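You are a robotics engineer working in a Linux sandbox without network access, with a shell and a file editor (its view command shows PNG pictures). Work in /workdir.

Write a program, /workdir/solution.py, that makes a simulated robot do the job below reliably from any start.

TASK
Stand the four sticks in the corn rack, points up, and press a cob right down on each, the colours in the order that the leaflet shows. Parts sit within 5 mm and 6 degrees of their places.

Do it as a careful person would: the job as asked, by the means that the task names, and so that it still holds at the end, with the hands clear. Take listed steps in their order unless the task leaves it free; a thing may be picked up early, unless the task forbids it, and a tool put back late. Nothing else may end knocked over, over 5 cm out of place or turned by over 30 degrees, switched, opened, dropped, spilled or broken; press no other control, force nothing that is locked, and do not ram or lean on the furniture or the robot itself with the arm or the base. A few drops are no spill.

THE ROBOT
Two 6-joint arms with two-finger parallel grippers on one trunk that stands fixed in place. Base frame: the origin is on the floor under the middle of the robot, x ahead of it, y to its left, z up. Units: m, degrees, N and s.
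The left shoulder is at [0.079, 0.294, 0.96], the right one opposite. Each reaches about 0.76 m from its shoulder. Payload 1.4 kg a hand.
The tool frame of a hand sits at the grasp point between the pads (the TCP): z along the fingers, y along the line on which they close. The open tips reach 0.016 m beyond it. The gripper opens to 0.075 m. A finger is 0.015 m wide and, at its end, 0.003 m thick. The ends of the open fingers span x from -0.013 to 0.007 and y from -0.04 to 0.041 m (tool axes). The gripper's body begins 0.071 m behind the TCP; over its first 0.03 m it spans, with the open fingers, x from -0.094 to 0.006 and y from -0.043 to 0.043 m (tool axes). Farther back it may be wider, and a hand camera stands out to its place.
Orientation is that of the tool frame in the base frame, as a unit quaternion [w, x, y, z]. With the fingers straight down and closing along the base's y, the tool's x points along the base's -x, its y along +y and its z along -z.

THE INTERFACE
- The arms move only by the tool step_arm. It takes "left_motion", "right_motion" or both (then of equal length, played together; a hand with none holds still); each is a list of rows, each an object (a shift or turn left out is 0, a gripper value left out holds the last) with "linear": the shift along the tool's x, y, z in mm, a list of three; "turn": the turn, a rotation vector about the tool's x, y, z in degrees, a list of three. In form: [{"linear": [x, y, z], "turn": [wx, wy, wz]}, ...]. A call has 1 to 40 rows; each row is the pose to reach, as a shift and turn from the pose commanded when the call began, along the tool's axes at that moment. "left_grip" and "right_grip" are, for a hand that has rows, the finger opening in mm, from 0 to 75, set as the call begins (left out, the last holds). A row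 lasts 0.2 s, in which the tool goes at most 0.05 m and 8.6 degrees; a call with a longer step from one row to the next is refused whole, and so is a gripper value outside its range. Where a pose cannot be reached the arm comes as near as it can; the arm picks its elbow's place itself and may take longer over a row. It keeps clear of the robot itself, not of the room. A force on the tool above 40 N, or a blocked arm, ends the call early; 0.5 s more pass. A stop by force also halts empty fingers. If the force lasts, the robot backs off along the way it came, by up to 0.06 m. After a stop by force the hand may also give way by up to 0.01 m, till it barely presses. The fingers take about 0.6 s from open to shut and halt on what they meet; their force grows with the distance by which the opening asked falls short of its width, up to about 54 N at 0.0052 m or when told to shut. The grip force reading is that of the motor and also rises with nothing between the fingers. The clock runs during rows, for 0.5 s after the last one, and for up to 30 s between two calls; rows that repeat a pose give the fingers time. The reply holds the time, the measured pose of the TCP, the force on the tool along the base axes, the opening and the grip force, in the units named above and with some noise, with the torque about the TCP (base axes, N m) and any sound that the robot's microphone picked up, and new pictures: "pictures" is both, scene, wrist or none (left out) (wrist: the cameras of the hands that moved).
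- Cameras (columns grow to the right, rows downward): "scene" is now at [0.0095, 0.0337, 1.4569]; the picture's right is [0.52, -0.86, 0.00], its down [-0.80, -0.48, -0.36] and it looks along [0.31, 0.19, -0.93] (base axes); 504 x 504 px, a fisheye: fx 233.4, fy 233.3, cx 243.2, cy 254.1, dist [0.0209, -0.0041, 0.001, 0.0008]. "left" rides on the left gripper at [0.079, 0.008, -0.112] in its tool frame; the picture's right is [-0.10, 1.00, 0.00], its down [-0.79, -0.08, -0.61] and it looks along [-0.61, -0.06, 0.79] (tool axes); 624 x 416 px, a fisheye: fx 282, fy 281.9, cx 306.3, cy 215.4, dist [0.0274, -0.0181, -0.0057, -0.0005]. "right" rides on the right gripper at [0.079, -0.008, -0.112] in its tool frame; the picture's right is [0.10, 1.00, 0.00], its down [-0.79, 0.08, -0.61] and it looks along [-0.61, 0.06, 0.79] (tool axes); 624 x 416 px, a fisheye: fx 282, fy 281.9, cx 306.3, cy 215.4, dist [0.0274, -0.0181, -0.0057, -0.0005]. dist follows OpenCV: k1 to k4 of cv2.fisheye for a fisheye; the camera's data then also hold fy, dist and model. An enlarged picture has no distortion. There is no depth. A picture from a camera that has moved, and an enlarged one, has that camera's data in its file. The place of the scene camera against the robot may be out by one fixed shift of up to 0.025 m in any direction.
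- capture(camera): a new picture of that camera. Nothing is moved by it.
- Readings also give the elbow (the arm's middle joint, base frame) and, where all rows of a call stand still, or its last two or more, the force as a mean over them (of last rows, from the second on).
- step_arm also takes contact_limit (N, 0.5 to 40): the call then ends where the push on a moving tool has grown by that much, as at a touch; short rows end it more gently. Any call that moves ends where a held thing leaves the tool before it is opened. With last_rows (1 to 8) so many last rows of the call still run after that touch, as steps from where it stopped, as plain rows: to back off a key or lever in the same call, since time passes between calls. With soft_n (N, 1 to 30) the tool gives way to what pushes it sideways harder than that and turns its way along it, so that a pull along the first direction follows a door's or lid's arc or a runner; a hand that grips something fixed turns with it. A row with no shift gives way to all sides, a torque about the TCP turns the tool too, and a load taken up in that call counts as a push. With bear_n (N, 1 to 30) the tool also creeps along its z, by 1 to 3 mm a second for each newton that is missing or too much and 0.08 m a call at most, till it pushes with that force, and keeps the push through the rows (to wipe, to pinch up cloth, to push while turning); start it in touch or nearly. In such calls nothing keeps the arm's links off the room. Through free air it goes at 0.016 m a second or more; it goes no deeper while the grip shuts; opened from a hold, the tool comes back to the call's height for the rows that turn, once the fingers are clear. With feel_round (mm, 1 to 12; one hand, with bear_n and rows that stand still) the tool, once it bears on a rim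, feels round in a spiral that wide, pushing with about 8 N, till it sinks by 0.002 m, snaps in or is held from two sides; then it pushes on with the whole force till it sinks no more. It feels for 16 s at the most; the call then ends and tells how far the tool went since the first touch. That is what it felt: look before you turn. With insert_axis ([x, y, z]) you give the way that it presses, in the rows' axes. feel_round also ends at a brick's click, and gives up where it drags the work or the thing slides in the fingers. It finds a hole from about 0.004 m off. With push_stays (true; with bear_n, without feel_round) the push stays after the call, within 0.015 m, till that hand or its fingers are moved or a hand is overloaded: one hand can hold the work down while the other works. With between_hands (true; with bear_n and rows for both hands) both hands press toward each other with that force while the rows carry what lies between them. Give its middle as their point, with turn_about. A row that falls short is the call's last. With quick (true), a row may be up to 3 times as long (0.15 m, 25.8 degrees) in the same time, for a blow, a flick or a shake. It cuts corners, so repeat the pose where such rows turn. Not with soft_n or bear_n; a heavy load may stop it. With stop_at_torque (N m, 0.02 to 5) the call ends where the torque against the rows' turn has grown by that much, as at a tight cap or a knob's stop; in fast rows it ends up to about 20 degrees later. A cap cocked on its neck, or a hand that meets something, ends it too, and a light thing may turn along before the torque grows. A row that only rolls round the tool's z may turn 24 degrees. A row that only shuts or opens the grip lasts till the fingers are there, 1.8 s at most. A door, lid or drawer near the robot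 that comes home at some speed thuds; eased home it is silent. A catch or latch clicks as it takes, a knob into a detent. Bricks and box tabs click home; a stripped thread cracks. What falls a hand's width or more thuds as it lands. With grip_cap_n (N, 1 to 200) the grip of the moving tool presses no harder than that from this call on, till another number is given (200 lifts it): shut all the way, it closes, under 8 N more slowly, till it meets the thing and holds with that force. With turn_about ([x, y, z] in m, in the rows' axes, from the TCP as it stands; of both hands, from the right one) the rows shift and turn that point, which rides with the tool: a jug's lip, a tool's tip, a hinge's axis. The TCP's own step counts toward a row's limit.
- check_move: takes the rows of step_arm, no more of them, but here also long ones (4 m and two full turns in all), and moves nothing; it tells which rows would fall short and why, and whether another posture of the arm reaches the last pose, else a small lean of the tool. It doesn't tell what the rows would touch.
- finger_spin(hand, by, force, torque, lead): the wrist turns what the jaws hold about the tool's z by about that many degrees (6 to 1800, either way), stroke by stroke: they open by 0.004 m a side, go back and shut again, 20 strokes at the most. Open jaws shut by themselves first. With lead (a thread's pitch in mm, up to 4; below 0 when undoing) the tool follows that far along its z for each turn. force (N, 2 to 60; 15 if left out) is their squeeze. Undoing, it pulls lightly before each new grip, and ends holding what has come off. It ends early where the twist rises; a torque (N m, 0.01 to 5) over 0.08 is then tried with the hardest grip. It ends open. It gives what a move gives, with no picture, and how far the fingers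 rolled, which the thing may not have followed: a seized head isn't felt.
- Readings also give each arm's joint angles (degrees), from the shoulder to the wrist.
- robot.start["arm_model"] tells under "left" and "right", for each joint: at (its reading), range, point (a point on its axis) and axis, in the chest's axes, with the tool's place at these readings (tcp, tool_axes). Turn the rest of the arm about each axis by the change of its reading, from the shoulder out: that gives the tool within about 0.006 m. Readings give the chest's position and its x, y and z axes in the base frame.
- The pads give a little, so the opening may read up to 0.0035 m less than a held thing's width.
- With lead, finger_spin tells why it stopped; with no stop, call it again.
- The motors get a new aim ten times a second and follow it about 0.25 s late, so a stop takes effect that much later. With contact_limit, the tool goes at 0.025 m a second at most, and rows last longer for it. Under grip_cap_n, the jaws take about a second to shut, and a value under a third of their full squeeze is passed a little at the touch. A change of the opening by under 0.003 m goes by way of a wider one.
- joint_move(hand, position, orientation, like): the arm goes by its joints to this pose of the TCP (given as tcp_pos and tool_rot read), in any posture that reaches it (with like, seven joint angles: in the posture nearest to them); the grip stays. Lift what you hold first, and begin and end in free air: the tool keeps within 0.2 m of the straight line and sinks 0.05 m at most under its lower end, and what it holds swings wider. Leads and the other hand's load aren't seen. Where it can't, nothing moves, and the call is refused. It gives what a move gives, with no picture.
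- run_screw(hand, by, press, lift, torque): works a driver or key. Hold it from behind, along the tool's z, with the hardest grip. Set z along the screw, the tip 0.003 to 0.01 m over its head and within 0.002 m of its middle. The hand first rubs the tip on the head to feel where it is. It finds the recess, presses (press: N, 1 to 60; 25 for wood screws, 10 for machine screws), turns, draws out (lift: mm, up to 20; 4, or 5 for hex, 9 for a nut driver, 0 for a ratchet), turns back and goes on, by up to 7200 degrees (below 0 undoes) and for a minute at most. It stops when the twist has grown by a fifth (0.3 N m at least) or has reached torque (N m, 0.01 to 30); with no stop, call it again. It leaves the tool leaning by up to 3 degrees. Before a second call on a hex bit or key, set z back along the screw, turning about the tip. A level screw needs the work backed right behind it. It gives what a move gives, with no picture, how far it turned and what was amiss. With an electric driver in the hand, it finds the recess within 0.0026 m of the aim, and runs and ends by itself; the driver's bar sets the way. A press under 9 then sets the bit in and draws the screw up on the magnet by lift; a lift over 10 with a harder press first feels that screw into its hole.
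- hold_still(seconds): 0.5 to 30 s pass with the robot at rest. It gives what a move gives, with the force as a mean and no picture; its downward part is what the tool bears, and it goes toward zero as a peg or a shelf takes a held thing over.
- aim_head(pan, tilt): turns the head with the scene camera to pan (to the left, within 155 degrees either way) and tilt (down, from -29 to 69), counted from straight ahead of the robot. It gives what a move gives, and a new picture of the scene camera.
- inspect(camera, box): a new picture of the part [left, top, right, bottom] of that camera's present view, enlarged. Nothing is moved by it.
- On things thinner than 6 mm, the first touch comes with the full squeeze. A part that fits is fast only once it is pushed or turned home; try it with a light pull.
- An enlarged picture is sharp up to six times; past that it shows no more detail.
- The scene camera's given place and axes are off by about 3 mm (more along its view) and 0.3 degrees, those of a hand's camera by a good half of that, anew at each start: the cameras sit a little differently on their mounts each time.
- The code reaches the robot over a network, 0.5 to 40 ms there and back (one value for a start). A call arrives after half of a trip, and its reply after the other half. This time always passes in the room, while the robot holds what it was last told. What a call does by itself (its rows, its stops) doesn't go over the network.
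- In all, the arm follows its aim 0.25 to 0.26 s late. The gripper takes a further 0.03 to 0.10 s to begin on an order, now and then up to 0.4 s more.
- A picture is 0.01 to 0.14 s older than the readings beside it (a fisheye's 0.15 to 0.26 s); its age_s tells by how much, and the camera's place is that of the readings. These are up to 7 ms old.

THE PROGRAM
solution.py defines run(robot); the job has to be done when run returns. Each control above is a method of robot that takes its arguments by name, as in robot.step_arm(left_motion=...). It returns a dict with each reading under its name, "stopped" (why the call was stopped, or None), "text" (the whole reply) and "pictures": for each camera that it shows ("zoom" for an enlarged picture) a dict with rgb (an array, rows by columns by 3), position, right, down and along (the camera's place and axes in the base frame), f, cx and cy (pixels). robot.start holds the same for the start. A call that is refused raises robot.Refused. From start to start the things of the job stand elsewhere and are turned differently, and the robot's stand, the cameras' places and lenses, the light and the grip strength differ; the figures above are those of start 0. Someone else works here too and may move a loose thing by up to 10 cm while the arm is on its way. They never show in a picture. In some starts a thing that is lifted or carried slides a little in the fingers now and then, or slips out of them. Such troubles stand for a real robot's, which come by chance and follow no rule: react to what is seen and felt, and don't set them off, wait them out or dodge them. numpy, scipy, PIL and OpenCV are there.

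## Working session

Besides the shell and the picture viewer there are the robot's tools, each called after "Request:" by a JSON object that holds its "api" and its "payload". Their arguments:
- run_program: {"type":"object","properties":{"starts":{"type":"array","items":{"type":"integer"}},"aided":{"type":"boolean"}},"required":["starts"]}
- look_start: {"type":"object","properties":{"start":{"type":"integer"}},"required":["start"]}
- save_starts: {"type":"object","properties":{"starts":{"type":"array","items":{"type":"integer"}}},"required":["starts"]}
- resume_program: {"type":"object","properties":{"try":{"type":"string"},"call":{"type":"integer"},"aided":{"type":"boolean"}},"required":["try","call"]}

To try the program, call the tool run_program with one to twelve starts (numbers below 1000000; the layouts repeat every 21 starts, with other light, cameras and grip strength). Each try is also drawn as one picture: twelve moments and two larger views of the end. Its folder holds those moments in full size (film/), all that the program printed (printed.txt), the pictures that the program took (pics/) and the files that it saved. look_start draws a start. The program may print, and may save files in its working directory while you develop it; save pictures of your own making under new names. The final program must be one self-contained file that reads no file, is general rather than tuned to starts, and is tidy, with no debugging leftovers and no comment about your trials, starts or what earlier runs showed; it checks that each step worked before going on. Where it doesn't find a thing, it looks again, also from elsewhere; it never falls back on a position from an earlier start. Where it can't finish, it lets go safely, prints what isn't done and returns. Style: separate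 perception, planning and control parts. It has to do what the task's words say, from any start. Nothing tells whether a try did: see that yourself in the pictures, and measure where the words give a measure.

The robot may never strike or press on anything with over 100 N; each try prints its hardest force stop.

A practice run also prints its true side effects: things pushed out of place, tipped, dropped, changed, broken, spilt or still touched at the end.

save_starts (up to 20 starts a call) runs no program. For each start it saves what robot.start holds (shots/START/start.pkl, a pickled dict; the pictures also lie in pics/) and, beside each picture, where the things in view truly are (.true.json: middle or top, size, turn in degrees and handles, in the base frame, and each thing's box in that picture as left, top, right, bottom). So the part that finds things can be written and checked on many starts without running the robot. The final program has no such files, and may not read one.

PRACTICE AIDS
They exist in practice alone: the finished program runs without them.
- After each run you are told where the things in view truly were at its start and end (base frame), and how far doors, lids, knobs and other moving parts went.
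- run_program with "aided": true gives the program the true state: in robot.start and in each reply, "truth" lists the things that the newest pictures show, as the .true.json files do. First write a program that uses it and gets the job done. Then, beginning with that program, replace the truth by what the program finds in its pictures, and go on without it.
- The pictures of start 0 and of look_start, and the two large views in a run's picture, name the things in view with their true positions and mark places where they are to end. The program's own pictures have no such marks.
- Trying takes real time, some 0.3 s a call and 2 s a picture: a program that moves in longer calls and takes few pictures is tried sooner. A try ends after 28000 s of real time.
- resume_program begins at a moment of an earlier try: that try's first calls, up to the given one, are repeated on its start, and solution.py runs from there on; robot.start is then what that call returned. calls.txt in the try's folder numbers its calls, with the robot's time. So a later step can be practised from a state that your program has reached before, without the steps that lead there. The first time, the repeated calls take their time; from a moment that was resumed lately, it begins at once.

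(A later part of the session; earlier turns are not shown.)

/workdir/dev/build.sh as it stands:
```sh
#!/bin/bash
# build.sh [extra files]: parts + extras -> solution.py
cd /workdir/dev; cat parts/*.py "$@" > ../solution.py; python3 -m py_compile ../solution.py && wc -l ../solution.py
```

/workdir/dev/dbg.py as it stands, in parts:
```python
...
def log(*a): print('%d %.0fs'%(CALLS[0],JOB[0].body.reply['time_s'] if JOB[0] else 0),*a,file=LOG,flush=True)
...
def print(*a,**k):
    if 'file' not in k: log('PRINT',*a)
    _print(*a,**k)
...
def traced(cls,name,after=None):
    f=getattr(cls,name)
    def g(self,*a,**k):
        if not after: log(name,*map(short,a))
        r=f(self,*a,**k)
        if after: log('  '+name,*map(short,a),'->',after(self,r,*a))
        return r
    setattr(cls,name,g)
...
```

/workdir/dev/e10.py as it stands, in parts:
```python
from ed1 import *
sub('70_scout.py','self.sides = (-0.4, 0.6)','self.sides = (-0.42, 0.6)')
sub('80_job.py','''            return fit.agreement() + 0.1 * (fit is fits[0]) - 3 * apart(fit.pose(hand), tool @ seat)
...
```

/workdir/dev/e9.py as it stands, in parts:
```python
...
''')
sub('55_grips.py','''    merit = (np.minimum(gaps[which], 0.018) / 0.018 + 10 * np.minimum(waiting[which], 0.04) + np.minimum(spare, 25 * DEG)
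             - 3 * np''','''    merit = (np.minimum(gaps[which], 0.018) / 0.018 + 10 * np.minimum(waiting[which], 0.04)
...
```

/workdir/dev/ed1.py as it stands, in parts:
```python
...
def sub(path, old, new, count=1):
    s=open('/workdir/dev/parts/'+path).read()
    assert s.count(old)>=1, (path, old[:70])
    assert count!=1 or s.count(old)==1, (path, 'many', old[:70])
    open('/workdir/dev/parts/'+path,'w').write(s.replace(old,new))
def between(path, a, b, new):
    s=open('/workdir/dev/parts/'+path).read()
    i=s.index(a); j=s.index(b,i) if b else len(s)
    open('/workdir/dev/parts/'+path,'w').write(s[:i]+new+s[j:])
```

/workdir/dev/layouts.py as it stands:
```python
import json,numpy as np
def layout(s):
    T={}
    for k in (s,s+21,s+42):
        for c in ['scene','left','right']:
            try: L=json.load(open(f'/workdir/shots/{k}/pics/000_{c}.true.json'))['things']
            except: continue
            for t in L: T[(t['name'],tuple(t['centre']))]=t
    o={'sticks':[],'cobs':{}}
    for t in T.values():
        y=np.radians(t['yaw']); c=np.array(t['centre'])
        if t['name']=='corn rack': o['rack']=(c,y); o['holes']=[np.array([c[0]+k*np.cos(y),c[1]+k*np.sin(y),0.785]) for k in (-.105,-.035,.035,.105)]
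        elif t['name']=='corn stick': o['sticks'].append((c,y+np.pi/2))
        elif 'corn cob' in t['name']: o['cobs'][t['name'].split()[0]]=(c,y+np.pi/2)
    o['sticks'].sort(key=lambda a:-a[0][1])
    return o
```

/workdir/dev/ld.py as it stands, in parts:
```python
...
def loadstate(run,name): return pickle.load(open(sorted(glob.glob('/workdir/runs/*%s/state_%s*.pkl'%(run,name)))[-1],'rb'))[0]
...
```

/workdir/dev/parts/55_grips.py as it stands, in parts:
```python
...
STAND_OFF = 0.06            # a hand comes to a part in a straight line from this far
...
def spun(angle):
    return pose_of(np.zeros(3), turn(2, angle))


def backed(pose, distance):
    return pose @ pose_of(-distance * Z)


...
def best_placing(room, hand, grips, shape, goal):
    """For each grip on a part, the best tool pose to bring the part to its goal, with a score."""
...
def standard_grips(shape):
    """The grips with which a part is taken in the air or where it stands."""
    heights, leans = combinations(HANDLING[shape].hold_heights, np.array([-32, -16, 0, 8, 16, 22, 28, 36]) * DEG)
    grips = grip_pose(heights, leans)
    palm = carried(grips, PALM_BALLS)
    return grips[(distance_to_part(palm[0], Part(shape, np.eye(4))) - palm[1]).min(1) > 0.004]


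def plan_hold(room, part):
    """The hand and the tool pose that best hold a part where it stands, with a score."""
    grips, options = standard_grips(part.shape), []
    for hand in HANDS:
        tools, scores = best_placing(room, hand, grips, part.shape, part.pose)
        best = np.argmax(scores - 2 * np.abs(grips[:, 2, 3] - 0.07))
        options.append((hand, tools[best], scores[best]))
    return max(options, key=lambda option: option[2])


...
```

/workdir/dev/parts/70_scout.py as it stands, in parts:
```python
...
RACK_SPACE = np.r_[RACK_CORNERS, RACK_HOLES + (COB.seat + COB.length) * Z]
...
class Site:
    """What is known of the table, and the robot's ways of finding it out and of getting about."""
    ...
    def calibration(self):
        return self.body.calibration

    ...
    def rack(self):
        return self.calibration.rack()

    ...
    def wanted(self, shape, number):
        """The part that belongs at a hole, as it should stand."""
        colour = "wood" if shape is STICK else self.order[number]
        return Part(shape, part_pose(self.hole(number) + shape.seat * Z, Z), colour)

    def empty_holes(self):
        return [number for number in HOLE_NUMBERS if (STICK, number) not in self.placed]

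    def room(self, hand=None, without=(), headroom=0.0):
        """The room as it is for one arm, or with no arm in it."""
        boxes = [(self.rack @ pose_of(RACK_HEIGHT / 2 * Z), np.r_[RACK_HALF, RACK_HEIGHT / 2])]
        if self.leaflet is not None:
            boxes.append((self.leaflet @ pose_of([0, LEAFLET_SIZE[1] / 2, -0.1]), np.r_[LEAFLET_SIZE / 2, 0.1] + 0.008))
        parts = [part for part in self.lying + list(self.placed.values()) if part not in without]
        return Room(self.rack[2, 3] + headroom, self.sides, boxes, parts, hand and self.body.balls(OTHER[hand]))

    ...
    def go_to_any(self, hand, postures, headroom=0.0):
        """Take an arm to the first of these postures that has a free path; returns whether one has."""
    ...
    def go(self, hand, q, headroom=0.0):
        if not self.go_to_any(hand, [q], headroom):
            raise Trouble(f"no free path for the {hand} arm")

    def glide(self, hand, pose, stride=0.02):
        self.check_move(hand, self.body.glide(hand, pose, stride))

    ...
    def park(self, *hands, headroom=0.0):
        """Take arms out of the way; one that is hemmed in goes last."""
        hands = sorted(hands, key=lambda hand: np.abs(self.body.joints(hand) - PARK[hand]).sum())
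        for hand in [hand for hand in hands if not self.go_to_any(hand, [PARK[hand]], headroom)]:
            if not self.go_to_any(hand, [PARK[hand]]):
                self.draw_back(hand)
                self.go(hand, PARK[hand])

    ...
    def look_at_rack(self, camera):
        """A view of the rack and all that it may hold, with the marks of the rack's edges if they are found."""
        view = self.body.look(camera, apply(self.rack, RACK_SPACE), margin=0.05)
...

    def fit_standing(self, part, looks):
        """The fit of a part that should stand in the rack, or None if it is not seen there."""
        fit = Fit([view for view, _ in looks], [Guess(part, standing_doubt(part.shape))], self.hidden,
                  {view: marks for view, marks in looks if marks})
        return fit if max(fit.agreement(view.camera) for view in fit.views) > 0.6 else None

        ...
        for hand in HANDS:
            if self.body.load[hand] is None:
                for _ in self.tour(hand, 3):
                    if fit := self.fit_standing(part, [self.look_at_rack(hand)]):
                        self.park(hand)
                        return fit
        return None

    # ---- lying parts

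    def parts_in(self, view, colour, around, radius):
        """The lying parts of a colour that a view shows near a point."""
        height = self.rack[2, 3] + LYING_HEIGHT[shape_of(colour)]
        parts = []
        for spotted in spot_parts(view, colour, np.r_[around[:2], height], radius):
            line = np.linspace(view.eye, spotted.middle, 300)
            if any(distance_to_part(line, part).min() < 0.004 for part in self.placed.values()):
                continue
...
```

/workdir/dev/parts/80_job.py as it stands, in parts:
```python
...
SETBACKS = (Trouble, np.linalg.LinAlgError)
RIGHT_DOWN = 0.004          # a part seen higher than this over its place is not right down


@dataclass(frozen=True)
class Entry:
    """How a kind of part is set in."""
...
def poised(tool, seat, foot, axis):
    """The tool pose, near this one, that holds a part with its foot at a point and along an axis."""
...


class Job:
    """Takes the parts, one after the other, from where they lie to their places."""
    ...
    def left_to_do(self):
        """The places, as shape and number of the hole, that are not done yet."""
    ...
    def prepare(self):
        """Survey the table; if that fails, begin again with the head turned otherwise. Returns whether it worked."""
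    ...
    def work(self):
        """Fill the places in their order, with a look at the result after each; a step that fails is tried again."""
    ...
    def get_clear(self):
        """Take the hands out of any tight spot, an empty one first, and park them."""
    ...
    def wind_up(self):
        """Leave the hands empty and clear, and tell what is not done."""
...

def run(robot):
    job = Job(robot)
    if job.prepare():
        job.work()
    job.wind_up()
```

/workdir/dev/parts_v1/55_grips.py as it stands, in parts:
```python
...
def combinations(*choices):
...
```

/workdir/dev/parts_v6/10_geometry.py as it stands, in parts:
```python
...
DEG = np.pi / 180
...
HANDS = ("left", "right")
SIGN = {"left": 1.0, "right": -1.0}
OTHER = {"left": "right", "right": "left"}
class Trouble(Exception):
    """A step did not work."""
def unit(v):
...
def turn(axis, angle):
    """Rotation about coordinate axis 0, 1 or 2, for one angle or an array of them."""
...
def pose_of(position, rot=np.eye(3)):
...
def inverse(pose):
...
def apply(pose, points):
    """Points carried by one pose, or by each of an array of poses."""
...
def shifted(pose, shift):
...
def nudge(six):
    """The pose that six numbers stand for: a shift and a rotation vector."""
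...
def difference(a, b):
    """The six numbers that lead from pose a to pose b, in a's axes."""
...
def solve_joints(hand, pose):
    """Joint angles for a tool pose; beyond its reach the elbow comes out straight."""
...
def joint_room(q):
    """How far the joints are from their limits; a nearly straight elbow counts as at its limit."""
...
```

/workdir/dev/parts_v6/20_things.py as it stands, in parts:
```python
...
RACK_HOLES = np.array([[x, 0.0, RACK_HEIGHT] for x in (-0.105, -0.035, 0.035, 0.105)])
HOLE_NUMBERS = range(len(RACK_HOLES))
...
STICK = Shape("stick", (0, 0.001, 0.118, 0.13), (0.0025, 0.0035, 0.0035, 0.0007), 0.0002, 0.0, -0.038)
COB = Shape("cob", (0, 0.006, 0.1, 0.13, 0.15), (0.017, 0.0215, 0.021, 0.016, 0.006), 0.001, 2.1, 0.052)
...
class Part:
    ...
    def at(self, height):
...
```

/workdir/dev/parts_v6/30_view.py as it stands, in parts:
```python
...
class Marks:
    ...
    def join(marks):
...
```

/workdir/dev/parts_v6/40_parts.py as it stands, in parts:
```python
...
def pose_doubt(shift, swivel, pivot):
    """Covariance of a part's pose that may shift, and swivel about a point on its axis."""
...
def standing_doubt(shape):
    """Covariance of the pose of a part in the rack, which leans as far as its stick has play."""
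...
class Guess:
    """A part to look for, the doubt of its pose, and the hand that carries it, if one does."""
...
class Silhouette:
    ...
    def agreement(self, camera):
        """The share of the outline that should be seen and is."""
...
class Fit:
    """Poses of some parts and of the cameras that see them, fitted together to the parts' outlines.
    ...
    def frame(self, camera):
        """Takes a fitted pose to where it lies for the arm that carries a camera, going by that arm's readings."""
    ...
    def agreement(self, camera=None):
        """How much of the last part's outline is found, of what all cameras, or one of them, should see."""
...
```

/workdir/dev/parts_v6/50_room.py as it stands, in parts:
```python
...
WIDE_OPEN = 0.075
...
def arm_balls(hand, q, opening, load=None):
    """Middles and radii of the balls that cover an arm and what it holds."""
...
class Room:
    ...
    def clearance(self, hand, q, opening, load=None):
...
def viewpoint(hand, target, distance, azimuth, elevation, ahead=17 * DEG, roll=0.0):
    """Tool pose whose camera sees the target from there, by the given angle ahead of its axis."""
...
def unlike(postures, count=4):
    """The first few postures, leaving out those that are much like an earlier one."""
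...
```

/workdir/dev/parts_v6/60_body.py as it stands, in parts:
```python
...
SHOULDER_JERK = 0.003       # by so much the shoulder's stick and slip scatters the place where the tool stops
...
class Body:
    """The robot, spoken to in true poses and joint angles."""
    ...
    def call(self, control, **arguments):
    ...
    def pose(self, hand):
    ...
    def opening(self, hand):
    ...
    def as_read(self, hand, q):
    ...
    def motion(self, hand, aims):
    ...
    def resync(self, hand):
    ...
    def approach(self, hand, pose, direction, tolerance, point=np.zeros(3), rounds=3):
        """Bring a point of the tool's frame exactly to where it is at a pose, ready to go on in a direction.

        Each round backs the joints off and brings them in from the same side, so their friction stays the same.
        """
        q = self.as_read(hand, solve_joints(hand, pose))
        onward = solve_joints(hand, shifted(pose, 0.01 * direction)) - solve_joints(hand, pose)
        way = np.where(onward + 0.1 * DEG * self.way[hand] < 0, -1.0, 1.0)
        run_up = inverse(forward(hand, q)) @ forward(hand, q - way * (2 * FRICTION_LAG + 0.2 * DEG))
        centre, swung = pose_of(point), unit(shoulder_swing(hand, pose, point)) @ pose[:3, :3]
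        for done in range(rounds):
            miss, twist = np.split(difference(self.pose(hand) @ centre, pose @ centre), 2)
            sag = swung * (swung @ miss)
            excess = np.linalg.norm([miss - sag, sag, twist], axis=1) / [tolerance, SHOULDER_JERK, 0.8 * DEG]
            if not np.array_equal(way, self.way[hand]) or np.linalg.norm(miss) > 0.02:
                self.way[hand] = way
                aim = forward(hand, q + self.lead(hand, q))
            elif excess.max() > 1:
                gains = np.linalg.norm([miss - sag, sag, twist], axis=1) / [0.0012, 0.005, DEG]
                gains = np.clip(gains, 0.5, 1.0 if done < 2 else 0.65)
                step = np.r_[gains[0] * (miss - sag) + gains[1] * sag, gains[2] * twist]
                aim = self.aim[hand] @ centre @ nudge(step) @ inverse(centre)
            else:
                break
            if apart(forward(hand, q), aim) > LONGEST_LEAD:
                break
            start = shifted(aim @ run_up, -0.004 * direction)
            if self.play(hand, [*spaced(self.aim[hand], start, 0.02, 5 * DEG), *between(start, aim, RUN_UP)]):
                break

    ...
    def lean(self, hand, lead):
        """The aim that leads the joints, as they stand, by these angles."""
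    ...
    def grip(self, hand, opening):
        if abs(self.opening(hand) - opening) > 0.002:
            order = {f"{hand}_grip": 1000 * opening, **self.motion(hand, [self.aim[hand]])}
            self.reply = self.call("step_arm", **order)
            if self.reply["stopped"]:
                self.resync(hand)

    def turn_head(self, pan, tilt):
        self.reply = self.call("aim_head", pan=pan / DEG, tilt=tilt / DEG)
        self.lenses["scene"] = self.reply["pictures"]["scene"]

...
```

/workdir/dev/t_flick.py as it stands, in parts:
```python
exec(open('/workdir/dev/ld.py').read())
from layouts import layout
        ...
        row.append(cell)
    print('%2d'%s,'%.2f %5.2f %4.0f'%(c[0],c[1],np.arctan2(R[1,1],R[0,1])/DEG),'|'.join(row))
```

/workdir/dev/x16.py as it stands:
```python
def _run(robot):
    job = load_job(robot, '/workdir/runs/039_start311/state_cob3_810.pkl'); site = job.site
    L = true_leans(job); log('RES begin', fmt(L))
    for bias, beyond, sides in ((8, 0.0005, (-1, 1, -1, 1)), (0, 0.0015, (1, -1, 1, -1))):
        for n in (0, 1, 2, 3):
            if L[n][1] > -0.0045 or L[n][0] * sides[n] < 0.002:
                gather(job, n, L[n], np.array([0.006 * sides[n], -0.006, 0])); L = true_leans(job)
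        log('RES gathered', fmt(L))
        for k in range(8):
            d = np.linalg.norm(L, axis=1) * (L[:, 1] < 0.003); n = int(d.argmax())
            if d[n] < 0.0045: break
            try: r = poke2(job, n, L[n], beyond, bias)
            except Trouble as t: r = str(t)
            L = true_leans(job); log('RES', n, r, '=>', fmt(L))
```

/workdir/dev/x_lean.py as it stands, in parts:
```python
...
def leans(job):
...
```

```bash
cd /tmp; cat > sim2.py <<'E'
import numpy as np
r=np.random.default_rng(0); c=.69
def grow(m,g): return np.sign(m)*np.minimum(c+(np.abs(m)-c+.15)*g-.15,5.4)
def place(old,x):
    s=np.sign(old); f=(3-abs(old))/3.34*s
    side=np.sign(x-f); rest=3-3.34*f*side
    return side*min(max(rest,x*side,c+.05),5.4)
def swing(sig,bias,g,over,cap,pair):
    m=5.4*r.choice([-1,1],(4,2)); n=0; b=r.normal(0,bias,(4,2))
    while n<cap:
        seen=m+r.normal(0,.4,(4,2)); d=np.linalg.norm(seen,axis=1)
        if d.max()<4.5: break
        ks=[d.argmax()]
        if pair:
            k=max([j for j in range(4) if abs(j-ks[0])>=2],key=lambda j:d[j])
            if d[k]>3.8: ks.append(k)
        old=m.copy(); m=grow(m,g); n+=1
        for k in ks:
            s=np.sign(seen[k]); x=np.where(np.abs(seen[k])>2.9,-s,s)*over+r.normal(0,sig,2)+b[k]
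            m[k]=[place(o,v) for o,v in zip(old[k],x)]
    return n,np.linalg.norm(m,axis=1).max()
for pair in (0,1):
  for sig,bias in ((.5,.3),(.7,.4),(.9,.5)):
    out=[]
    for over in (1.4,1.8):
      for cap in (12,24):
        R=np.array([swing(sig,bias,1.27,over,cap,pair) for _ in range(400)]); out.append('over %.1f cap %d: ok %.2f'%(over,cap,(R[:,1]<5).mean()))
    print('pair',pair,sig,bias,' | '.join(out))
def pokes(p,mean,g,rounds):
    for k in range(rounds):
        m=-5.4*np.ones((4,2))
        for n in range(8):
            seen=m+r.normal(0,.4,(4,2)); d=np.linalg.norm(seen,axis=1)
            if d.max()<4.5: return np.linalg.norm(m,axis=1).max(),k
            j=d.argmax()
            if seen[j,1]>3 or (seen[j]>3).any(): break
            m=grow(m,g)
            for a in range(2):
                if m[j,a]<-3 and r.random()<p: m[j,a]=min(c+r.gamma(2,mean/2),5.4)
    return np.linalg.norm(m,axis=1).max(),rounds
for p in (.8,.9):
  for mean in (.6,.9,1.2):
    print('poke',p,mean,[ '%.2f'%np.mean([pokes(p,mean,1.25,R)[0]<5 for _ in range(400)]) for R in (1,2,3)])
E
python3 sim2.py
```

```text
pair 0 0.5 0.3 over 1.4 cap 12: ok 0.81 | over 1.4 cap 24: ok 0.93 | over 1.8 cap 12: ok 0.69 | over 1.8 cap 24: ok 0.81
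pair 0 0.7 0.4 over 1.4 cap 12: ok 0.50 | over 1.4 cap 24: ok 0.68 | over 1.8 cap 12: ok 0.46 | over 1.8 cap 24: ok 0.67
pair 0 0.9 0.5 over 1.4 cap 12: ok 0.26 | over 1.4 cap 24: ok 0.39 | over 1.8 cap 12: ok 0.30 | over 1.8 cap 24: ok 0.38
pair 1 0.5 0.3 over 1.4 cap 12: ok 0.99 | over 1.4 cap 24: ok 0.99 | over 1.8 cap 12: ok 0.99 | over 1.8 cap 24: ok 0.99
pair 1 0.7 0.4 over 1.4 cap 12: ok 0.91 | over 1.4 cap 24: ok 0.96 | over 1.8 cap 12: ok 0.95 | over 1.8 cap 24: ok 0.97
pair 1 0.9 0.5 over 1.4 cap 12: ok 0.77 | over 1.4 cap 24: ok 0.87 | over 1.8 cap 12: ok 0.84 | over 1.8 cap 24: ok 0.93
poke 0.8 0.6 ['0.67', '0.86', '0.94']
poke 0.8 0.9 ['0.37', '0.56', '0.69']
poke 0.8 1.2 ['0.20', '0.23', '0.33']
poke 0.9 0.6 ['0.87', '0.96', '0.99']
poke 0.9 0.9 ['0.53', '0.76', '0.81']
poke 0.9 1.2 ['0.27', '0.42', '0.49']
```

```bash
cd /workdir/dev; cp -r parts parts_v7; grep -n "approach(" parts/*.py; sed -n 150,277p parts/40_parts.py; cat ed1.py lib.py | head -40
```

```text
parts/60_body.py:181:    def approach(self, hand, pose, direction, tolerance, point=np.zeros(3), rounds=3):
parts/80_job.py:208:        body.approach(hand, backed(tool, 0.035), ahead, 0.0015)
parts/80_job.py:366:            body.approach(hand, poised(body.pose(hand), load.seat, over, aim.up), -aim.up, 0.7 * entry.tolerance,
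        blur = max(0.8, self.part.shape.roughness * self.scale)
        reach = max(reach * self.inset, 2.0) + blur
        steps = np.linspace(-reach, reach, 25)
        tone = self.view.sample(pixels[:, None] + steps[:, None] * normals[:, None], tones(self.view.raw, blur))
        inside, outside = tone[:, :4].mean(1), tone[:, -4:].mean(1)
        level = np.sum(tone * ((inside - outside) / TONE_STEP ** 2)[:, None], -1)
        offsets, _ = peaks(level[:, :-2] - level[:, 2:], steps[1:-1])
        merit = np.nan_to_num(edge_merit(inside, outside, self.part.colour))
        good = np.isfinite(offsets) & (merit > 0.12)
        self.support = good.mean()
        if good.sum() >= 15:
            self.error = 0.4 + self.part.shape.roughness * self.scale
            weights = np.sqrt(merit[good]) / self.error / 2
            self.marks = Marks(points[good], pixels[good] + offsets[good, None] * normals[good], normals[good], weights)

    def residuals(self, camera, swelling):
        """Robust misses of the marks; the whole outline may look swollen or shrunk by a little."""
        misses = (self.marks.misses(self.view, camera) + swelling * 0.6 * self.error) / (1.5 * self.error)
        return np.sign(misses) * np.sqrt(np.log1p(misses ** 2)) * 1.5 * self.error * self.marks.weights

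    def agreement(self, camera):
        """The share of the outline that should be seen and is."""
        if self.marks is None:
            return 0.0
        return self.support * np.mean(np.abs(self.marks.misses(self.view, camera)) < 2.5 * self.error)


class Fit:
    """Poses of some parts and of the cameras that see them, fitted together to the parts' outlines.

    `hidden(view, part, points)` tells which points in the room something else hides from a view.
    `anchors` has, for some of the views, marks of points whose place in the room is known.
    """

    LEAST_SUPPORT = 0.4

    def __init__(self, views, guesses, hidden, anchors=None):
        self.views, self.guesses, self.anchors = views, guesses, anchors or {}
        self.roots = {item: np.linalg.cholesky(item.doubt) for item in guesses + views}
        self.slots = {item: slice(6 * k, 6 * k + 6) for k, item in enumerate(self.roots)}
        self.pairs = list(itertools.product(views, guesses))
        self.state = np.zeros(6 * len(self.roots) + len(self.pairs))       # in standard deviations
        self.covariance = np.eye(len(self.state))
        self.silhouettes = {}
        if self.anchors:
            self.solve()
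        for view, guess in self.pairs:
            self.take_in(view, guess, hidden)
        for reach in (0.9, 0.7):
            for pair, silhouette in self.found():
                silhouette.mark(self.camera(*pair), reach)
            self.solve()

    def take_in(self, view, guess, hidden):
        """Seek one part in one view, as far round as the fit so far leaves in doubt."""
        part, start = guess.part, self.camera(view, guess)
        silhouette = Silhouette(view, part, lambda points: ~hidden(view, part, apply(part.pose, points)))
        doubt = self.doubt_of(lambda state: difference(inverse(start), inverse(self.camera(view, guess, state))))
        doubt += np.diag(np.r_[np.full(3, 0.0005), np.full(3, 0.003)] ** 2)
        silhouette.mark(silhouette.search(start, doubt), 1.0)
        self.silhouettes[view, guess] = silhouette
        if silhouette.marks is not None and silhouette.support > self.LEAST_SUPPORT:
            self.solve(wide=True)
        else:
            silhouette.marks = None

    def found(self):
        return [(pair, silhouette) for pair, silhouette in self.silhouettes.items() if silhouette.marks is not None]

    def moved(self, item, state):
        return nudge(self.roots[item] @ (self.state if state is None else state)[self.slots[item]])

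    def view_pose(self, view, state=None):
        return view.pose @ self.moved(view, state)

    def part_pose(self, guess, state=None):
        pose = guess.part.pose @ self.moved(guess, state)
        for view in self.views:
            if view.camera == guess.carrier:
                return self.view_pose(view, state) @ inverse(view.pose) @ pose
        return pose

    def camera(self, view, guess, state=None):
        return inverse(self.part_pose(guess, state)) @ self.view_pose(view, state)

    def frame(self, camera):
        """Takes a fitted pose to where it lies for the arm that carries a camera, going by that arm's readings."""
        view = next(view for view in self.views if view.camera == camera)
        return view.pose @ inverse(self.view_pose(view))

    def pose(self, camera=None):
        """The fitted pose of the last of the parts, in the room or as one camera's arm has it."""
        pose = self.part_pose(self.guesses[-1])
        return self.frame(camera) @ pose if camera else pose

    def doubt_of(self, function):
        """Covariance of some function of the fitted state."""
        moves = slopes(function, self.state)
        return moves @ self.covariance @ moves.T

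    def solve(self, wide=False):
        swellings = 6 * len(self.roots)

        def residuals(state, loose=False):
            rows = [state] + [marks.misses(view, self.view_pose(view, state)) * marks.weights
                              for view, marks in self.anchors.items()]
            for pair, silhouette in self.found():
                camera = self.camera(*pair, state)
                rows.append(silhouette.marks.misses(silhouette.view, camera) * silhouette.marks.weights if loose
                            else silhouette.residuals(camera, state[swellings + self.pairs.index(pair)]))
            return np.concatenate(rows)

        if wide:
            self.state = least_squares(residuals, self.state, args=(True,), max_nfev=4).x
        result = least_squares(residuals, self.state, max_nfev=8)
        self.state, self.covariance = result.x, np.linalg.inv(result.jac.T @ result.jac)

    def merit(self):
        return sum(silhouette.merit for _, silhouette in self.found())

    def agreement(self, camera=None):
        """How much of the last part's outline is found, of what all cameras, or one of them, should see."""
        seen = [(silhouette.agreement(self.camera(view, guess)), silhouette.exposure)
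                for (view, guess), silhouette in self.silhouettes.items()
                if guess is self.guesses[-1] and camera in (None, view.camera)]
        return sum(share * exposure for share, exposure in seen) / max(sum(exposure for _, exposure in seen), 1)


import re
def sub(path, old, new, count=1):
    s=open('/workdir/dev/parts/'+path).read()
    assert s.count(old)>=1, (path, old[:70])
    assert count!=1 or s.count(old)==1, (path, 'many', old[:70])
    open('/workdir/dev/parts/'+path,'w').write(s.replace(old,new))
def between(path, a, b, new):
    s=open('/workdir/dev/parts/'+path).read()
    i=s.index(a); j=s.index(b,i) if b else len(s)
    open('/workdir/dev/parts/'+path,'w').write(s[:i]+new+s[j:])
import glob,pickle,time,json,sys,os
from PIL import Image
for f in sorted(glob.glob('/workdir/dev/parts/*.py')): exec(compile(open(f).read(),f,'exec'))
np.set_printoptions(precision=2,suppress=True,linewidth=200)
def loadpic(f):
    j=json.load(open(f.replace('.png','.json'))); j['rgb']=np.array(Image.open(f).convert('RGB')); return j
```

```bash
cd /workdir/dev; cat > t_pair.py <<'E'
exec(open('/workdir/dev/ld.py').read())
from layouts import layout
job=loadstate('039_start311','cob3_'); site=job.site; site.lying=[]; site.leaflet=None
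grips=standard_grips(COB)
def hold(room,hand,part):
    tools,scores=best_placing(room,hand,grips,COB,part.pose); b=np.argmax(scores-2*np.abs(grips[:,2,3]-0.07)); return tools[b],scores[b]
for s in range(21):
    L=layout(s); c,y=L['rack']; R=pose_of([c[0],c[1],0.74],turn(2,y))
    if R[1,0]>0: R=R@spun(np.pi)
    Site.rack=R; site.placed={(sh,n):site.wanted(sh,n) for sh in (STICK,COB) for n in HOLE_NUMBERS}
    row=[]; t=time.time()
    rooms={n:site.room(without=[site.placed[COB,n],site.placed[STICK,n]]) for n in HOLE_NUMBERS}
    H={(h,n):hold(rooms[n],h,site.placed[COB,n]) for h in HANDS for n in HOLE_NUMBERS}
    for i,j in ((0,2),(1,3),(0,3),(0,1),(1,2),(2,3)):
        a,sa=H['left',i]
        if sa<=0: row.append('     --     '); continue
        b,sb=hold(replace(rooms[j],other_arm=arm_balls('left',solve_joints('left',a),0.056)),'right',site.placed[COB,j])
        row.append('%5.2f %5.2f '%(sa,max(sb,-9)))
    print('%2d'%s,'%.2f %5.2f'%(c[0],c[1]),'|'.join(row),' L',''.join('x' if H['left',n][1]>0.1 else '.' for n in range(4)),'R',''.join('x' if H['right',n][1]>0.1 else '.' for n in range(4)),'%.0fs'%(time.time()-t))
E
python3 t_pair.py
```

```text
 0 0.70  0.05  1.00  0.77 | 0.79  1.00 | 1.00  1.00 | 1.00 -0.29 | 0.79 -0.90 | 0.78 -0.05   L xxxx R .xxx 2s
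 1 0.59  0.15  1.00  0.76 | 0.76  1.00 | 1.00  1.00 | 1.00 -0.62 | 0.76 -0.08 | 0.76  0.86   L xxxx R .xxx 2s
 2 0.58  0.10  1.00  0.67 | 0.67  1.00 | 1.00  1.00 | 1.00 -0.14 | 0.67 -0.54 | 0.67  0.92   L xxxx R xxxx 3s
 3 0.75  0.08  1.00 -0.15 | 0.78  0.98 | 1.00  0.98 | 1.00 -0.90 | 0.78 -0.15 | 0.77 -0.43   L xxx. R ...x 1s
 4 0.70  0.17  1.00 -0.31 | 0.79  1.00 | 1.00  1.00 | 1.00 -0.90 | 0.79 -0.55 | 0.79 -0.31   L xxxx R ...x 1s
 5 0.72  0.19  1.00 -0.90 |     --     | 1.00 -0.90 | 1.00 -0.90 |     --     |     --       L x... R x... 0s
 6 0.70  0.03  1.00  0.78 | 0.79  1.00 | 1.00  1.00 | 1.00 -0.50 | 0.79 -0.16 | 0.78 -0.07   L xxxx R .xxx 2s
 7 0.58  0.12  1.00  0.79 | 0.79  1.00 | 1.00  1.00 | 1.00 -0.18 | 0.79 -0.16 | 0.79  0.86   L xxxx R xxxx 3s
 8 0.64  0.18  1.00  0.60 | 0.76  1.00 | 1.00  1.00 | 1.00 -0.25 | 0.76 -0.90 | 0.76 -0.07   L xxxx R ..xx 1s
 9 0.74 -0.08  1.00  0.76 |     --     | 1.00  1.00 | 1.00 -0.42 |     --     |     --       L x... R xxxx 1s
10 0.70 -0.04  1.00  0.76 | 0.76  1.00 | 1.00  1.00 | 1.00 -0.42 | 0.76 -0.06 | 0.33 -0.05   L xxx. R xxxx 2s
11 0.60  0.13  1.00  0.79 | 0.79  1.00 | 1.00  1.00 | 1.00 -0.50 | 0.79 -0.28 | 0.79  0.86   L xxxx R .xxx 2s
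12 0.70  0.03  1.00  0.78 | 0.79  1.00 | 1.00  1.00 | 1.00 -0.50 | 0.79 -0.16 | 0.78 -0.07   L xxxx R .xxx 1s
13 0.70  0.13  1.00  0.13 | 0.79  1.00 | 1.00  1.00 | 1.00 -0.90 | 0.79 -0.90 | 0.79 -0.01   L xxxx R ..xx 1s
14 0.59  0.18  1.00  0.75 | 0.76  1.00 | 1.00  1.00 | 1.00 -0.47 | 0.76 -0.08 | 0.76  0.86   L xxxx R ..xx 2s
15 0.60  0.12  1.00  0.79 | 0.79  1.00 | 1.00  1.00 | 1.00 -0.50 | 0.79 -0.22 | 0.79  0.86   L xxxx R .xxx 2s
16 0.64  0.12  1.00  0.67 | 0.67  1.00 | 1.00  1.00 | 1.00 -0.43 | 0.67 -0.90 | 0.67  0.73   L xxxx R ..xx 2s
17 0.70  0.03  1.00  0.78 | 0.79  1.00 | 1.00  1.00 | 1.00 -0.50 | 0.79 -0.16 | 0.78 -0.07   L xxxx R .xxx 2s
18 0.75  0.07  1.00 -0.14 | 0.67  0.99 | 1.00  0.99 | 1.00 -0.90 | 0.67 -0.90 | 0.67 -0.34   L xxx. R ...x 1s
19 0.70  0.03  1.00  0.78 | 0.79  1.00 | 1.00  1.00 | 1.00 -0.50 | 0.79 -0.16 | 0.78 -0.07   L xxxx R .xxx 2s
20 0.75  0.09  1.00 -0.17 | 0.67  1.00 | 1.00  1.00 | 1.00 -0.90 | 0.67 -0.90 | 0.67 -0.90   L xxxx R ...x 1s
```

```bash
cd /workdir/dev; cat > parts/58_upright.py <<'E'
# ======================================================================================
# Planning: setting the cobs upright
# ======================================================================================

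# A stick has play in its square hole, so its cob leans along both of the rack's axes, and the stick's foot slides
# to the far wall. Swung just over to the other side, the cob rests nearly upright above that foot. While any cob
# is touched all of them creep outward again, so the swings are brief and are made with both hands at once.
PLAY = 0.0007               # of a stick in its hole, to each side
FULL_LEAN = 0.0055          # leans are given as the shift of a cob's middle along the rack's axes
HALF_LEAN = 0.003           # with this lean the stick's foot is in the middle of the hole
SLIGHT_LEAN = 0.0016
OVERSWING = 0.0012          # by so much the tool trails its aim at the end of a swing
SWING_OPENING = 0.056


@dataclass
class Swing:
    """How a hand sets a leaning cob upright: from one tool pose to another."""
    hand: str
    cob: Part
    start: np.ndarray
    end: np.ndarray
    score: float


def leaning(rack, cob, lean):
    """A cob that has its place in the rack, as it stands with this lean."""
    rim = cob.at(-COB.seat) + rack[:3, :2] @ (PLAY * np.sign(lean))
    axis = unit(cob.middle + rack[:3, :2] @ lean - rim)
    return replace(cob, pose=pose_of(rim + COB.seat * axis, swing(Z, axis) @ cob.pose[:3, :3]))


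def plan_swing(room, rack, cob, lean, hand):
    """The swing by which one hand sets a cob upright, or None."""
    others = [part for part in room.parts if np.linalg.norm((part.middle - cob.middle)[:2]) > cob.shape.radius]
    _, tool, score = plan_hold(replace(room, parts=others), cob, [hand])
    if score < 0.1:
        return None
    grip = inverse(cob.pose) @ tool
    side = np.where(np.abs(lean) > HALF_LEAN, -1, 1) * np.sign(lean)
    before, after = leaning(rack, cob, np.clip(lean, -FULL_LEAN, FULL_LEAN)), leaning(rack, cob, SLIGHT_LEAN * side)
    end = shifted(after.pose @ grip, rack[:3, :2] @ (OVERSWING * side * (side != np.sign(lean))))
    return Swing(hand, before, before.pose @ grip, end, score)


def plan_swings(room, rack, cobs, leans, worth):
    """A swing for the cob that leans most, if it is within reach, and one for another cob that leans enough."""
    sizes = np.linalg.norm(leans, axis=1)
    worst, plans = sizes.argmax(), [[]]
    for hand in HANDS:
        if first := plan_swing(room, rack, cobs[worst], leans[worst], hand):
            shared = replace(room, other_arm=arm_balls(hand, solve_joints(hand, first.start), WIDE_OPEN))
            partners = [worst + int(SIGN[hand]) * step for step in (2, 3)]
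            seconds = [plan_swing(shared, rack, cobs[number], leans[number], OTHER[hand])
                       for number in partners if number in HOLE_NUMBERS and sizes[number] > worth]
            plans.append([first, *filter(None, seconds)][:2])
    return max(plans, key=lambda plan: len(plan) + sum(step.score for step in plan))


def side_postures(room, hand, rack):
    """Postures from which a hand's camera sees all cobs, at about half a right angle to their row."""
    azimuth, elevation, distance, ahead = combinations(np.arange(10, 61, 5) * DEG, np.arange(15, 46, 6) * DEG,
                                                       (0.36, 0.42, 0.48), np.array([13, 18]) * DEG)
    facing = np.arctan2(rack[1, 1], rack[0, 1]) - SIGN[hand] * azimuth
    q = solve_joints(hand, viewpoint(hand, apply(rack, 0.12 * Z), distance, facing, elevation, ahead))
    q = q[np.argsort(np.abs(azimuth - 45 * DEG) + 0.3 * elevation + np.abs(distance - 0.42) - 0.1 * ahead)]
    return unlike(q[(joint_room(q) > 5 * DEG) & (room.clearance(hand, q, WIDE_OPEN) > 0.04)])


E
python3 - <<'E'
from ed1 import *
sub('55_grips.py','def plan_hold(room, part):\n    """The hand and the tool pose that best hold a part where it stands, with a score."""\n    grips, options = standard_grips(part.shape), []\n    for hand in HANDS:',
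 'def plan_hold(room, part, hands=HANDS):\n    """The hand and the tool pose that best hold a part where it stands, with a score."""\n    grips, options = standard_grips(part.shape), []\n    for hand in hands:')
between('60_body.py','    def approach(','        run_up = inverse','''    def approach(self, hand, pose, onward, tolerance, point=np.zeros(3), rounds=3, twist_tolerance=0.8 * DEG):
        """Bring a point of the tool's frame exactly to where it is at a pose, ready to go on to another close by.

        Each round backs the joints off and brings them in from the same side, so their friction stays the same.
        """
        q = self.as_read(hand, solve_joints(hand, pose))
        turns = solve_joints(hand, onward) - solve_joints(hand, pose)
        way = np.where(turns + 0.1 * DEG * self.way[hand] < 0, -1.0, 1.0)
''')
sub('60_body.py','[tolerance, SHOULDER_JERK, 0.8 * DEG]','[tolerance, SHOULDER_JERK, twist_tolerance]')
sub('60_body.py','/ [0.0012, 0.005, DEG]','/ [0.0012, 0.005, 1.25 * twist_tolerance]')
sub('60_body.py','start = shifted(aim @ run_up, -0.004 * direction)','start = shifted(aim @ run_up, 0.4 * (pose - onward)[:3, 3])')
sub('80_job.py','''        body.approach(hand, backed(tool, 0.035), ahead, 0.0015)''','''        body.approach(hand, backed(tool, 0.035), backed(tool, 0.025), 0.0015)''')
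sub('80_job.py','''            body.approach(hand, poised(body.pose(hand), load.seat, over, aim.up), -aim.up, 0.7 * entry.tolerance,
                          load.seat[:3, 3], rounds=4)''','''            tool = poised(body.pose(hand), load.seat, over, aim.up)
            body.approach(hand, tool, shifted(tool, -0.01 * aim.up), 0.7 * entry.tolerance, load.seat[:3, 3], rounds=4)''')
sub('60_body.py','''    def turn_head(''','''    def move_hands(self, aims, opening):
        """Set the opening of one hand or of both, as each begins to go through its poses."""
        order = {}
        for hand in aims:
            order.update({f"{hand}_grip": 1000 * opening, **self.motion(hand, aims[hand])})
        self.reply = self.call("step_arm", **order)
        for hand in aims:
            self.aim[hand] = aims[hand][-1]
            if self.reply["stopped"]:
                self.resync(hand)

    def turn_head(''')
between('60_body.py','''            order = {f"{hand}_grip": 1000 * opening, **self.motion(hand, [self.aim[hand]])}''','''
    def move_hands''','''            self.move_hands({hand: [self.aim[hand]]}, opening)
''')
sub('70_scout.py','''    # ---- lying parts
''','''    def leans(self):
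        """How far the middle of each cob is off its place, along the rack's axes, as seen from three sides."""
        hands = [hand for hand in HANDS if self.go_to_any(hand, side_postures(self.room(hand), hand, self.rack))]
        looks = [self.look_at_rack(camera) for camera in hands + ["scene"]]
        shifts = []
        for cob in self.cobs():
            fit = self.fit_standing(cob, looks, pose_doubt(0.0003, 2 * DEG, STICK.seat / 2 - COB.seat))
            if fit is None:
                raise Trouble(f"the {cob} is not seen in the rack")
            shifts.append(replace(cob, pose=fit.pose()).middle - cob.middle)
        return shifts @ self.rack[:3, :2]

    # ---- lying parts
''')
sub('70_scout.py','''    def fit_standing(self, part, looks):
        """The fit of a part that should stand in the rack, or None if it is not seen there."""
        fit = Fit([view for view, _ in looks], [Guess(part, standing_doubt(part.shape))], self.hidden,
                  {view: marks for view, marks in looks if marks})''','''    def fit_standing(self, part, looks, doubt=None):
        """The fit of a part that should stand in the rack, or None if it is not seen there."""
        guess = Guess(part, standing_doubt(part.shape) if doubt is None else doubt)
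        fit = Fit([view for view, _ in looks], [guess], self.hidden, {view: marks for view, marks in looks if marks})''')
sub('70_scout.py','''    def empty_holes(self):''','''    def cobs(self):
        return [self.placed[COB, number] for number in HOLE_NUMBERS]

    def empty_holes(self):''')
sub('80_job.py','''

def run(robot):
    job = Job(robot)
    if job.prepare():
        job.work()
''','''
    # ---- setting the cobs upright

    def straighten(self):
        """Swing the cobs that lean too far, till none does."""
        site = self.site
        for _ in range(SWINGS):
            try:
                self.leans = site.leans()
                if np.linalg.norm(self.leans, axis=1).max() < UPRIGHT:
                    break
                swings = plan_swings(site.room(), site.rack, site.cobs(), self.leans, 0.85 * UPRIGHT)
                if not swings:
                    break
                self.swing_cobs(swings)
            except SETBACKS as trouble:
                print(f"setting the cobs upright: {trouble}")
                self.get_clear()

    def straddle(self, step):
        """Take the open fingers round a leaning cob without touching it, ready for its swing."""
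        body, hand = self.body, step.hand
        guess = Guess(step.cob, pose_doubt(0.0002, 0.1 * DEG, 0.0))
        for look in range(2):
            fit = Fit([body.look(hand, step.cob.ends, margin=0.15)], [guess], self.site.hidden)
            if fit.agreement() < 0.6:
                raise Trouble(f"the {hand} hand does not see the {step.cob}")
            start, halfway = fit.frame(hand) @ between(step.start, step.end, [0.0, 0.5])
            if look == 0:
                self.site.glide(hand, start)
            body.approach(hand, start, halfway, 0.0005, rounds=2 + 2 * look, twist_tolerance=0.3 * DEG)

    def swing_cobs(self, swings):
        """Pinch one or two cobs lightly, bearing down a little, swing them and let go at once."""
        body, site, aims = self.body, self.site, {}
        site.park(*set(HANDS) - {step.hand for step in swings})
        for step in swings:
            body.grip(step.hand, SWING_OPENING)
            site.go(step.hand, solve_joints(step.hand, backed(step.start, STAND_OFF)))
        for step in swings:
            self.straddle(step)
            moves = nudge(np.outer([0, 0, 0, 0.55, 1], difference(step.start, step.end)))
            aims[step.hand] = shifted(body.aim[step.hand] @ moves, np.outer([1, 2, 3, 3, 3], -0.001 * Z))
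        body.move_hands(aims, 2 * COB.radius - 0.002)
        body.move_hands({hand: [body.aim[hand]] for hand in aims}, SWING_OPENING)
        for hand in aims:
            site.glide(hand, backed(body.pose(hand), STAND_OFF))


def run(robot):
    job = Job(robot)
    if job.prepare():
        job.work()
    if not job.left_to_do():
        job.straighten()
''')
sub('80_job.py','''is not right down

''','''is not right down
UPRIGHT = 0.0044            # a cob whose middle is seen nearer than this to its place leans little enough
SWINGS = 14

''')
E
cat > dbg2.py <<'E'


def true_leans(job):
    T = job.body.robot.truth; r = next((t for t in T if t['name'] == 'corn rack'), None)
    if r is None: return None
    R = pose_of(np.array(r['centre']), turn(2, r['yaw'] * DEG))
    if R[:3, 0] @ job.site.rack[:3, 0] < 0: R = R @ spun(np.pi)
    C = [next((t['centre'] for t in T if t['name'].startswith(job.site.order[n])), [np.nan] * 3) for n in HOLE_NUMBERS]
    return (np.array(C) - apply(R, RACK_HOLES)) @ R[:3, :2]
def fmt(L): return '' if L is None else ' '.join('[%4.1f %4.1f]' % tuple(l[:2] * 1000) for l in L)
traced(Site, 'leans', lambda s, r: 'RES %s | %s' % (fmt(r), fmt(true_leans(JOB[0]))))
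_mh = Body.move_hands; SW = [None]; U6 = np.array([1000] * 3 + [57.3] * 3)
def move_hands(self, aims, opening):
    before = {h: self.pose(h) for h in aims}; t0 = self.reply['time_s']; _mh(self, aims, opening)
    if len(next(iter(aims.values()))) > 1:
        for s in SW[0]:
            step = difference(s.start, s.end); miss = difference(before[s.hand], self.pose(s.hand)) - step
            n = np.linalg.norm(apply(JOB[0].site.rack, RACK_HOLES) - s.cob.middle, axis=1).argmin()
            log('RES   swing', n, s.hand[0], 'az %.0f' % (np.arctan2(*(s.start[:3, 2] @ JOB[0].site.rack[:3, :2])) / DEG), 'step', step * U6, 'miss', miss * U6, 'w %.1f t %.1f' % (self.opening(s.hand) * 1000, self.reply['time_s'] - t0))
Body.move_hands = move_hands
_sc = Job.swing_cobs
def swing_cobs(self, swings): SW[0] = swings; _sc(self, swings)
Job.swing_cobs = swing_cobs
_st = Job.straighten
def straighten(self):
    log('straighten real %.0fs' % (time.time() - T0))
    robot = self.body.robot; self.body.robot = None; sights = self.site.calibration.sights; self.site.calibration.sights = []
    pickle.dump((self, CALLS[0]), open('state_up_%d.pkl' % CALLS[0], 'wb')); self.body.robot = robot; self.site.calibration.sights = sights
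    _st(self)
Job.straighten = straighten
E
cat > x17.py <<'E'
def _run(robot):
    job, CALLS[0] = pickle.load(open('/workdir/runs/039_start311/state_cob3_810.pkl', 'rb')); job.body.robot = robot; JOB[0] = job
    job.body.reply = {**job.body.reply, **{k: v for k, v in robot.start.items() if k.startswith(('left', 'right', 'time'))}}
    for n in HOLE_NUMBERS: job.site.placed[COB, n] = job.site.wanted(COB, n); job.pressed.add((COB, n))
    job.site.lying = []
    for h in HANDS: job.body.resync(h)
    global SWINGS; SWINGS = 8
    job.straighten(); job.wind_up()
E
./build.sh dbg.py dbg2.py x17.py
```

```text
3055 ../solution.py
```

Request:
{"api": "resume_program", "payload": {"try": "039_start311", "call": 892, "aided": true}}

```text
start 311: the program ran to its end; ended at 1385 s after 262 calls; force stops 0; side effects: none; picture: runs/049_start311/film.png
truly, at the start (base frame, m): corn rack middle [0.7, 0.03, 0.762], turned -90.0 degrees; corn stick middle [0.548, -0.166, 0.759], turned -91.0 degrees; corn stick middle [0.547, -0.199, 0.759], turned -91.0 degrees; corn stick middle [0.546, -0.233, 0.759], turned -91.0 degrees; corn stick middle [0.546, -0.267, 0.759], turned -91.0 degrees; yellow corn cob middle [0.518, 0.083, 0.765], turned -86.0 degrees; purple corn cob middle [0.508, 0.236, 0.765], turned -86.0 degrees; white corn cob middle [0.523, 0.006, 0.765], turned -86.0 degrees; red corn cob middle [0.513, 0.159, 0.765], turned -86.0 degrees; cob tray middle [0.515, 0.121, 0.747], turned -86.0 degrees; stick rest middle [0.544, -0.216, 0.748], turned -91.0 degrees
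truly, at the end (base frame, m): corn rack middle [0.7, 0.03, 0.762], turned -90.0 degrees; corn stick middle [0.701, 0.133, 0.812], turned -66.0 degrees; corn stick middle [0.699, 0.066, 0.812], turned -11.0 degrees; corn stick middle [0.699, -0.004, 0.812], turned -19.0 degrees; corn stick middle [0.699, -0.074, 0.812], turned -73.0 degrees; yellow corn cob middle [0.701, 0.13, 0.912], turned -100.0 degrees; purple corn cob middle [0.699, 0.068, 0.912], turned -86.0 degrees; white corn cob middle [0.7, -0.003, 0.912], turned -79.0 degrees; red corn cob middle [0.696, -0.072, 0.912], turned -91.0 degrees; stick rest middle [0.544, -0.216, 0.748], turned -91.0 degrees
```

```bash
cd /workdir/runs; grep -E "RES|Error|PRINT" $(ls -d *_start311 | tail -1)/log.txt | cut -c1-190
```

```text
821 1064s   leans -> RES [-5.7 -4.1] [ 4.9  5.6] [ 4.9 -5.2] [-3.3 -0.6] | [-5.0 -5.0] [ 5.0  5.0] [ 5.0 -5.0] [-3.0 -1.0]
841 1099s RES   swing 1 l az -0 step [ 3.1  8.7 -9.1  0.6 -2.6 -2.2] miss [-0.5 -0.9  1.2  0.1 -0.4 -0.2] w 43.3 t 1.5
855 1109s   leans -> RES [-5.8 -4.0] [ 3.7  5.6] [ 4.9 -5.8] [-4.7 -1.1] | [-5.0 -5.0] [ 4.0  5.0] [ 5.0 -6.0] [-5.0 -2.0]
891 1158s RES   swing 2 r az 0 step [-0.9  8.9  9.4  0.3  2.6 -2.3] miss [ 0.2 -2.2  0.9  0.3 -0.2  0.6] w 42.7 t 1.5
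891 1158s RES   swing 0 l az 30 step [ 0.4 -3.7 10.1 -0.   2.9  1.3] miss [-0.2  0.8 -0.1  0.1 -0.5 -0. ] w 43.5 t 1.5
907 1174s   leans -> RES [ 1.4 -3.5] [ 4.7  5.7] [-0.3  3.6] [-5.2 -1.8] | [ 2.0 -4.0] [ 5.0  5.0] [-0.0  4.0] [-5.0 -2.0]
942 1224s RES   swing 1 l az -0 step [ 3.1  8.4 -9.1  0.6 -2.6 -2.1] miss [-0.4 -1.8  0.6 -0.1 -0.4  0.1] w 43.5 t 1.5
942 1224s RES   swing 3 r az -30 step [ 0.2 -7.  -3.8  0.  -1.1  2.1] miss [ 0.1  0.6  0.9 -0.1 -0.2  0.1] w 43.4 t 1.5
958 1236s   leans -> RES [ 1.8 -4.0] [-1.6  4.7] [-0.7  5.5] [ 2.6 -2.5] | [ 3.0 -5.0] [-1.0  4.0] [-1.0  5.0] [ 2.0 -3.0]
991 1284s RES   swing 2 r az 0 step [ 1.6  1.1 -9.3  0.1 -2.6 -0.4] miss [-0.5  0.7  2.   0.1 -0.3  0.1] w 42.7 t 1.5
991 1284s RES   swing 0 l az 30 step [ 0.1  3.6  5.7  0.   1.6 -1. ] miss [ 0.1 -0.7  0.5 -0.1 -0.2  0.1] w 43.5 t 1.5
1007 1297s   leans -> RES [ 2.6  1.6] [-2.2  5.4] [-1.5 -0.8] [ 3.3 -3.7] | [ 4.0  1.0] [-2.0  5.0] [-1.0 -1.0] [ 3.0 -5.0]
1046 1353s RES   swing 1 l az 1 step [ 2.8 -0.8 -8.9 -0.1 -2.5  0.3] miss [-0.9  0.6  1.8  0.1 -0.3 -0.2] w 43.4 t 1.5
1046 1353s RES   swing 3 r az -30 step [ 0.2  2.1  8.6 -0.   2.3 -0.5] miss [ 0.7 -1.4 -1.  -0.3 -0.3  0.3] w 43.6 t 1.5
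1062 1366s   leans -> RES [ 3.8  1.9] [-2.9 -0.8] [-1.7 -0.2] [-2.4 -3.2] | [ 5.0  1.0] [-3.0 -1.0] [-2.0  0.0] [-3.0 -4.0]
```

```bash
cd /workdir/dev; cat > x18.py <<'E'
_mh2 = Body.move_hands
def glance(what):
    b = JOB[0].body; b.look('scene', apply(JOB[0].site.rack, RACK_SPACE), margin=0.05); T = b.robot.truth
    log('RES      ', what, fmt(true_leans(JOB[0])), 'z', [round(t['centre'][2] * 1000) - 912 for n in HOLE_NUMBERS for t in T if t['name'].startswith(JOB[0].site.order[n])])
HELD = [False]
def move_hands(self, aims, opening):
    many = len(next(iter(aims.values()))) > 1
    if many: glance('before')
    p = {h: self.pose(h) for h in aims}
    _mh2(self, aims, opening)
    if many: glance('held  '); HELD[0] = True
    elif HELD[0]: glance('opened'); HELD[0] = False; log('RES        sprang', *[difference(p[h], self.pose(h)) * U6 for h in aims])
Body.move_hands = move_hands
E
sed -i 's/SWINGS = 8/SWINGS = 6/' x17.py; ./build.sh dbg.py dbg2.py x18.py x17.py
```

```text
3068 ../solution.py
```

Request:
{"api": "resume_program", "payload": {"try": "039_start311", "call": 892, "aided": true}}

```text
start 311: the program ran to its end; ended at 1451 s after 322 calls; force stops 0; side effects: none; picture: runs/050_start311/film.png
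truly, at the start (base frame, m): corn rack middle [0.7, 0.03, 0.762], turned -90.0 degrees; corn stick middle [0.548, -0.166, 0.759], turned -91.0 degrees; corn stick middle [0.547, -0.199, 0.759], turned -91.0 degrees; corn stick middle [0.546, -0.233, 0.759], turned -91.0 degrees; corn stick middle [0.546, -0.267, 0.759], turned -91.0 degrees; yellow corn cob middle [0.518, 0.083, 0.765], turned -86.0 degrees; purple corn cob middle [0.508, 0.236, 0.765], turned -86.0 degrees; white corn cob middle [0.523, 0.006, 0.765], turned -86.0 degrees; red corn cob middle [0.513, 0.159, 0.765], turned -86.0 degrees; cob tray middle [0.515, 0.121, 0.747], turned -86.0 degrees; stick rest middle [0.544, -0.216, 0.748], turned -91.0 degrees
truly, at the end (base frame, m): corn rack middle [0.7, 0.03, 0.762], turned -90.0 degrees; corn stick middle [0.698, 0.134, 0.812], turned -59.0 degrees; corn stick middle [0.701, 0.064, 0.812], turned -12.0 degrees; corn stick middle [0.699, -0.004, 0.812], turned -19.0 degrees; corn stick middle [0.698, -0.074, 0.812], turned -73.0 degrees; yellow corn cob middle [0.694, 0.131, 0.912], turned -93.0 degrees; purple corn cob middle [0.703, 0.063, 0.912], turned -86.0 degrees; white corn cob middle [0.697, -0.003, 0.912], turned -78.0 degrees; red corn cob middle [0.695, -0.074, 0.912], turned -91.0 degrees; stick rest middle [0.544, -0.216, 0.748], turned -91.0 degrees
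```

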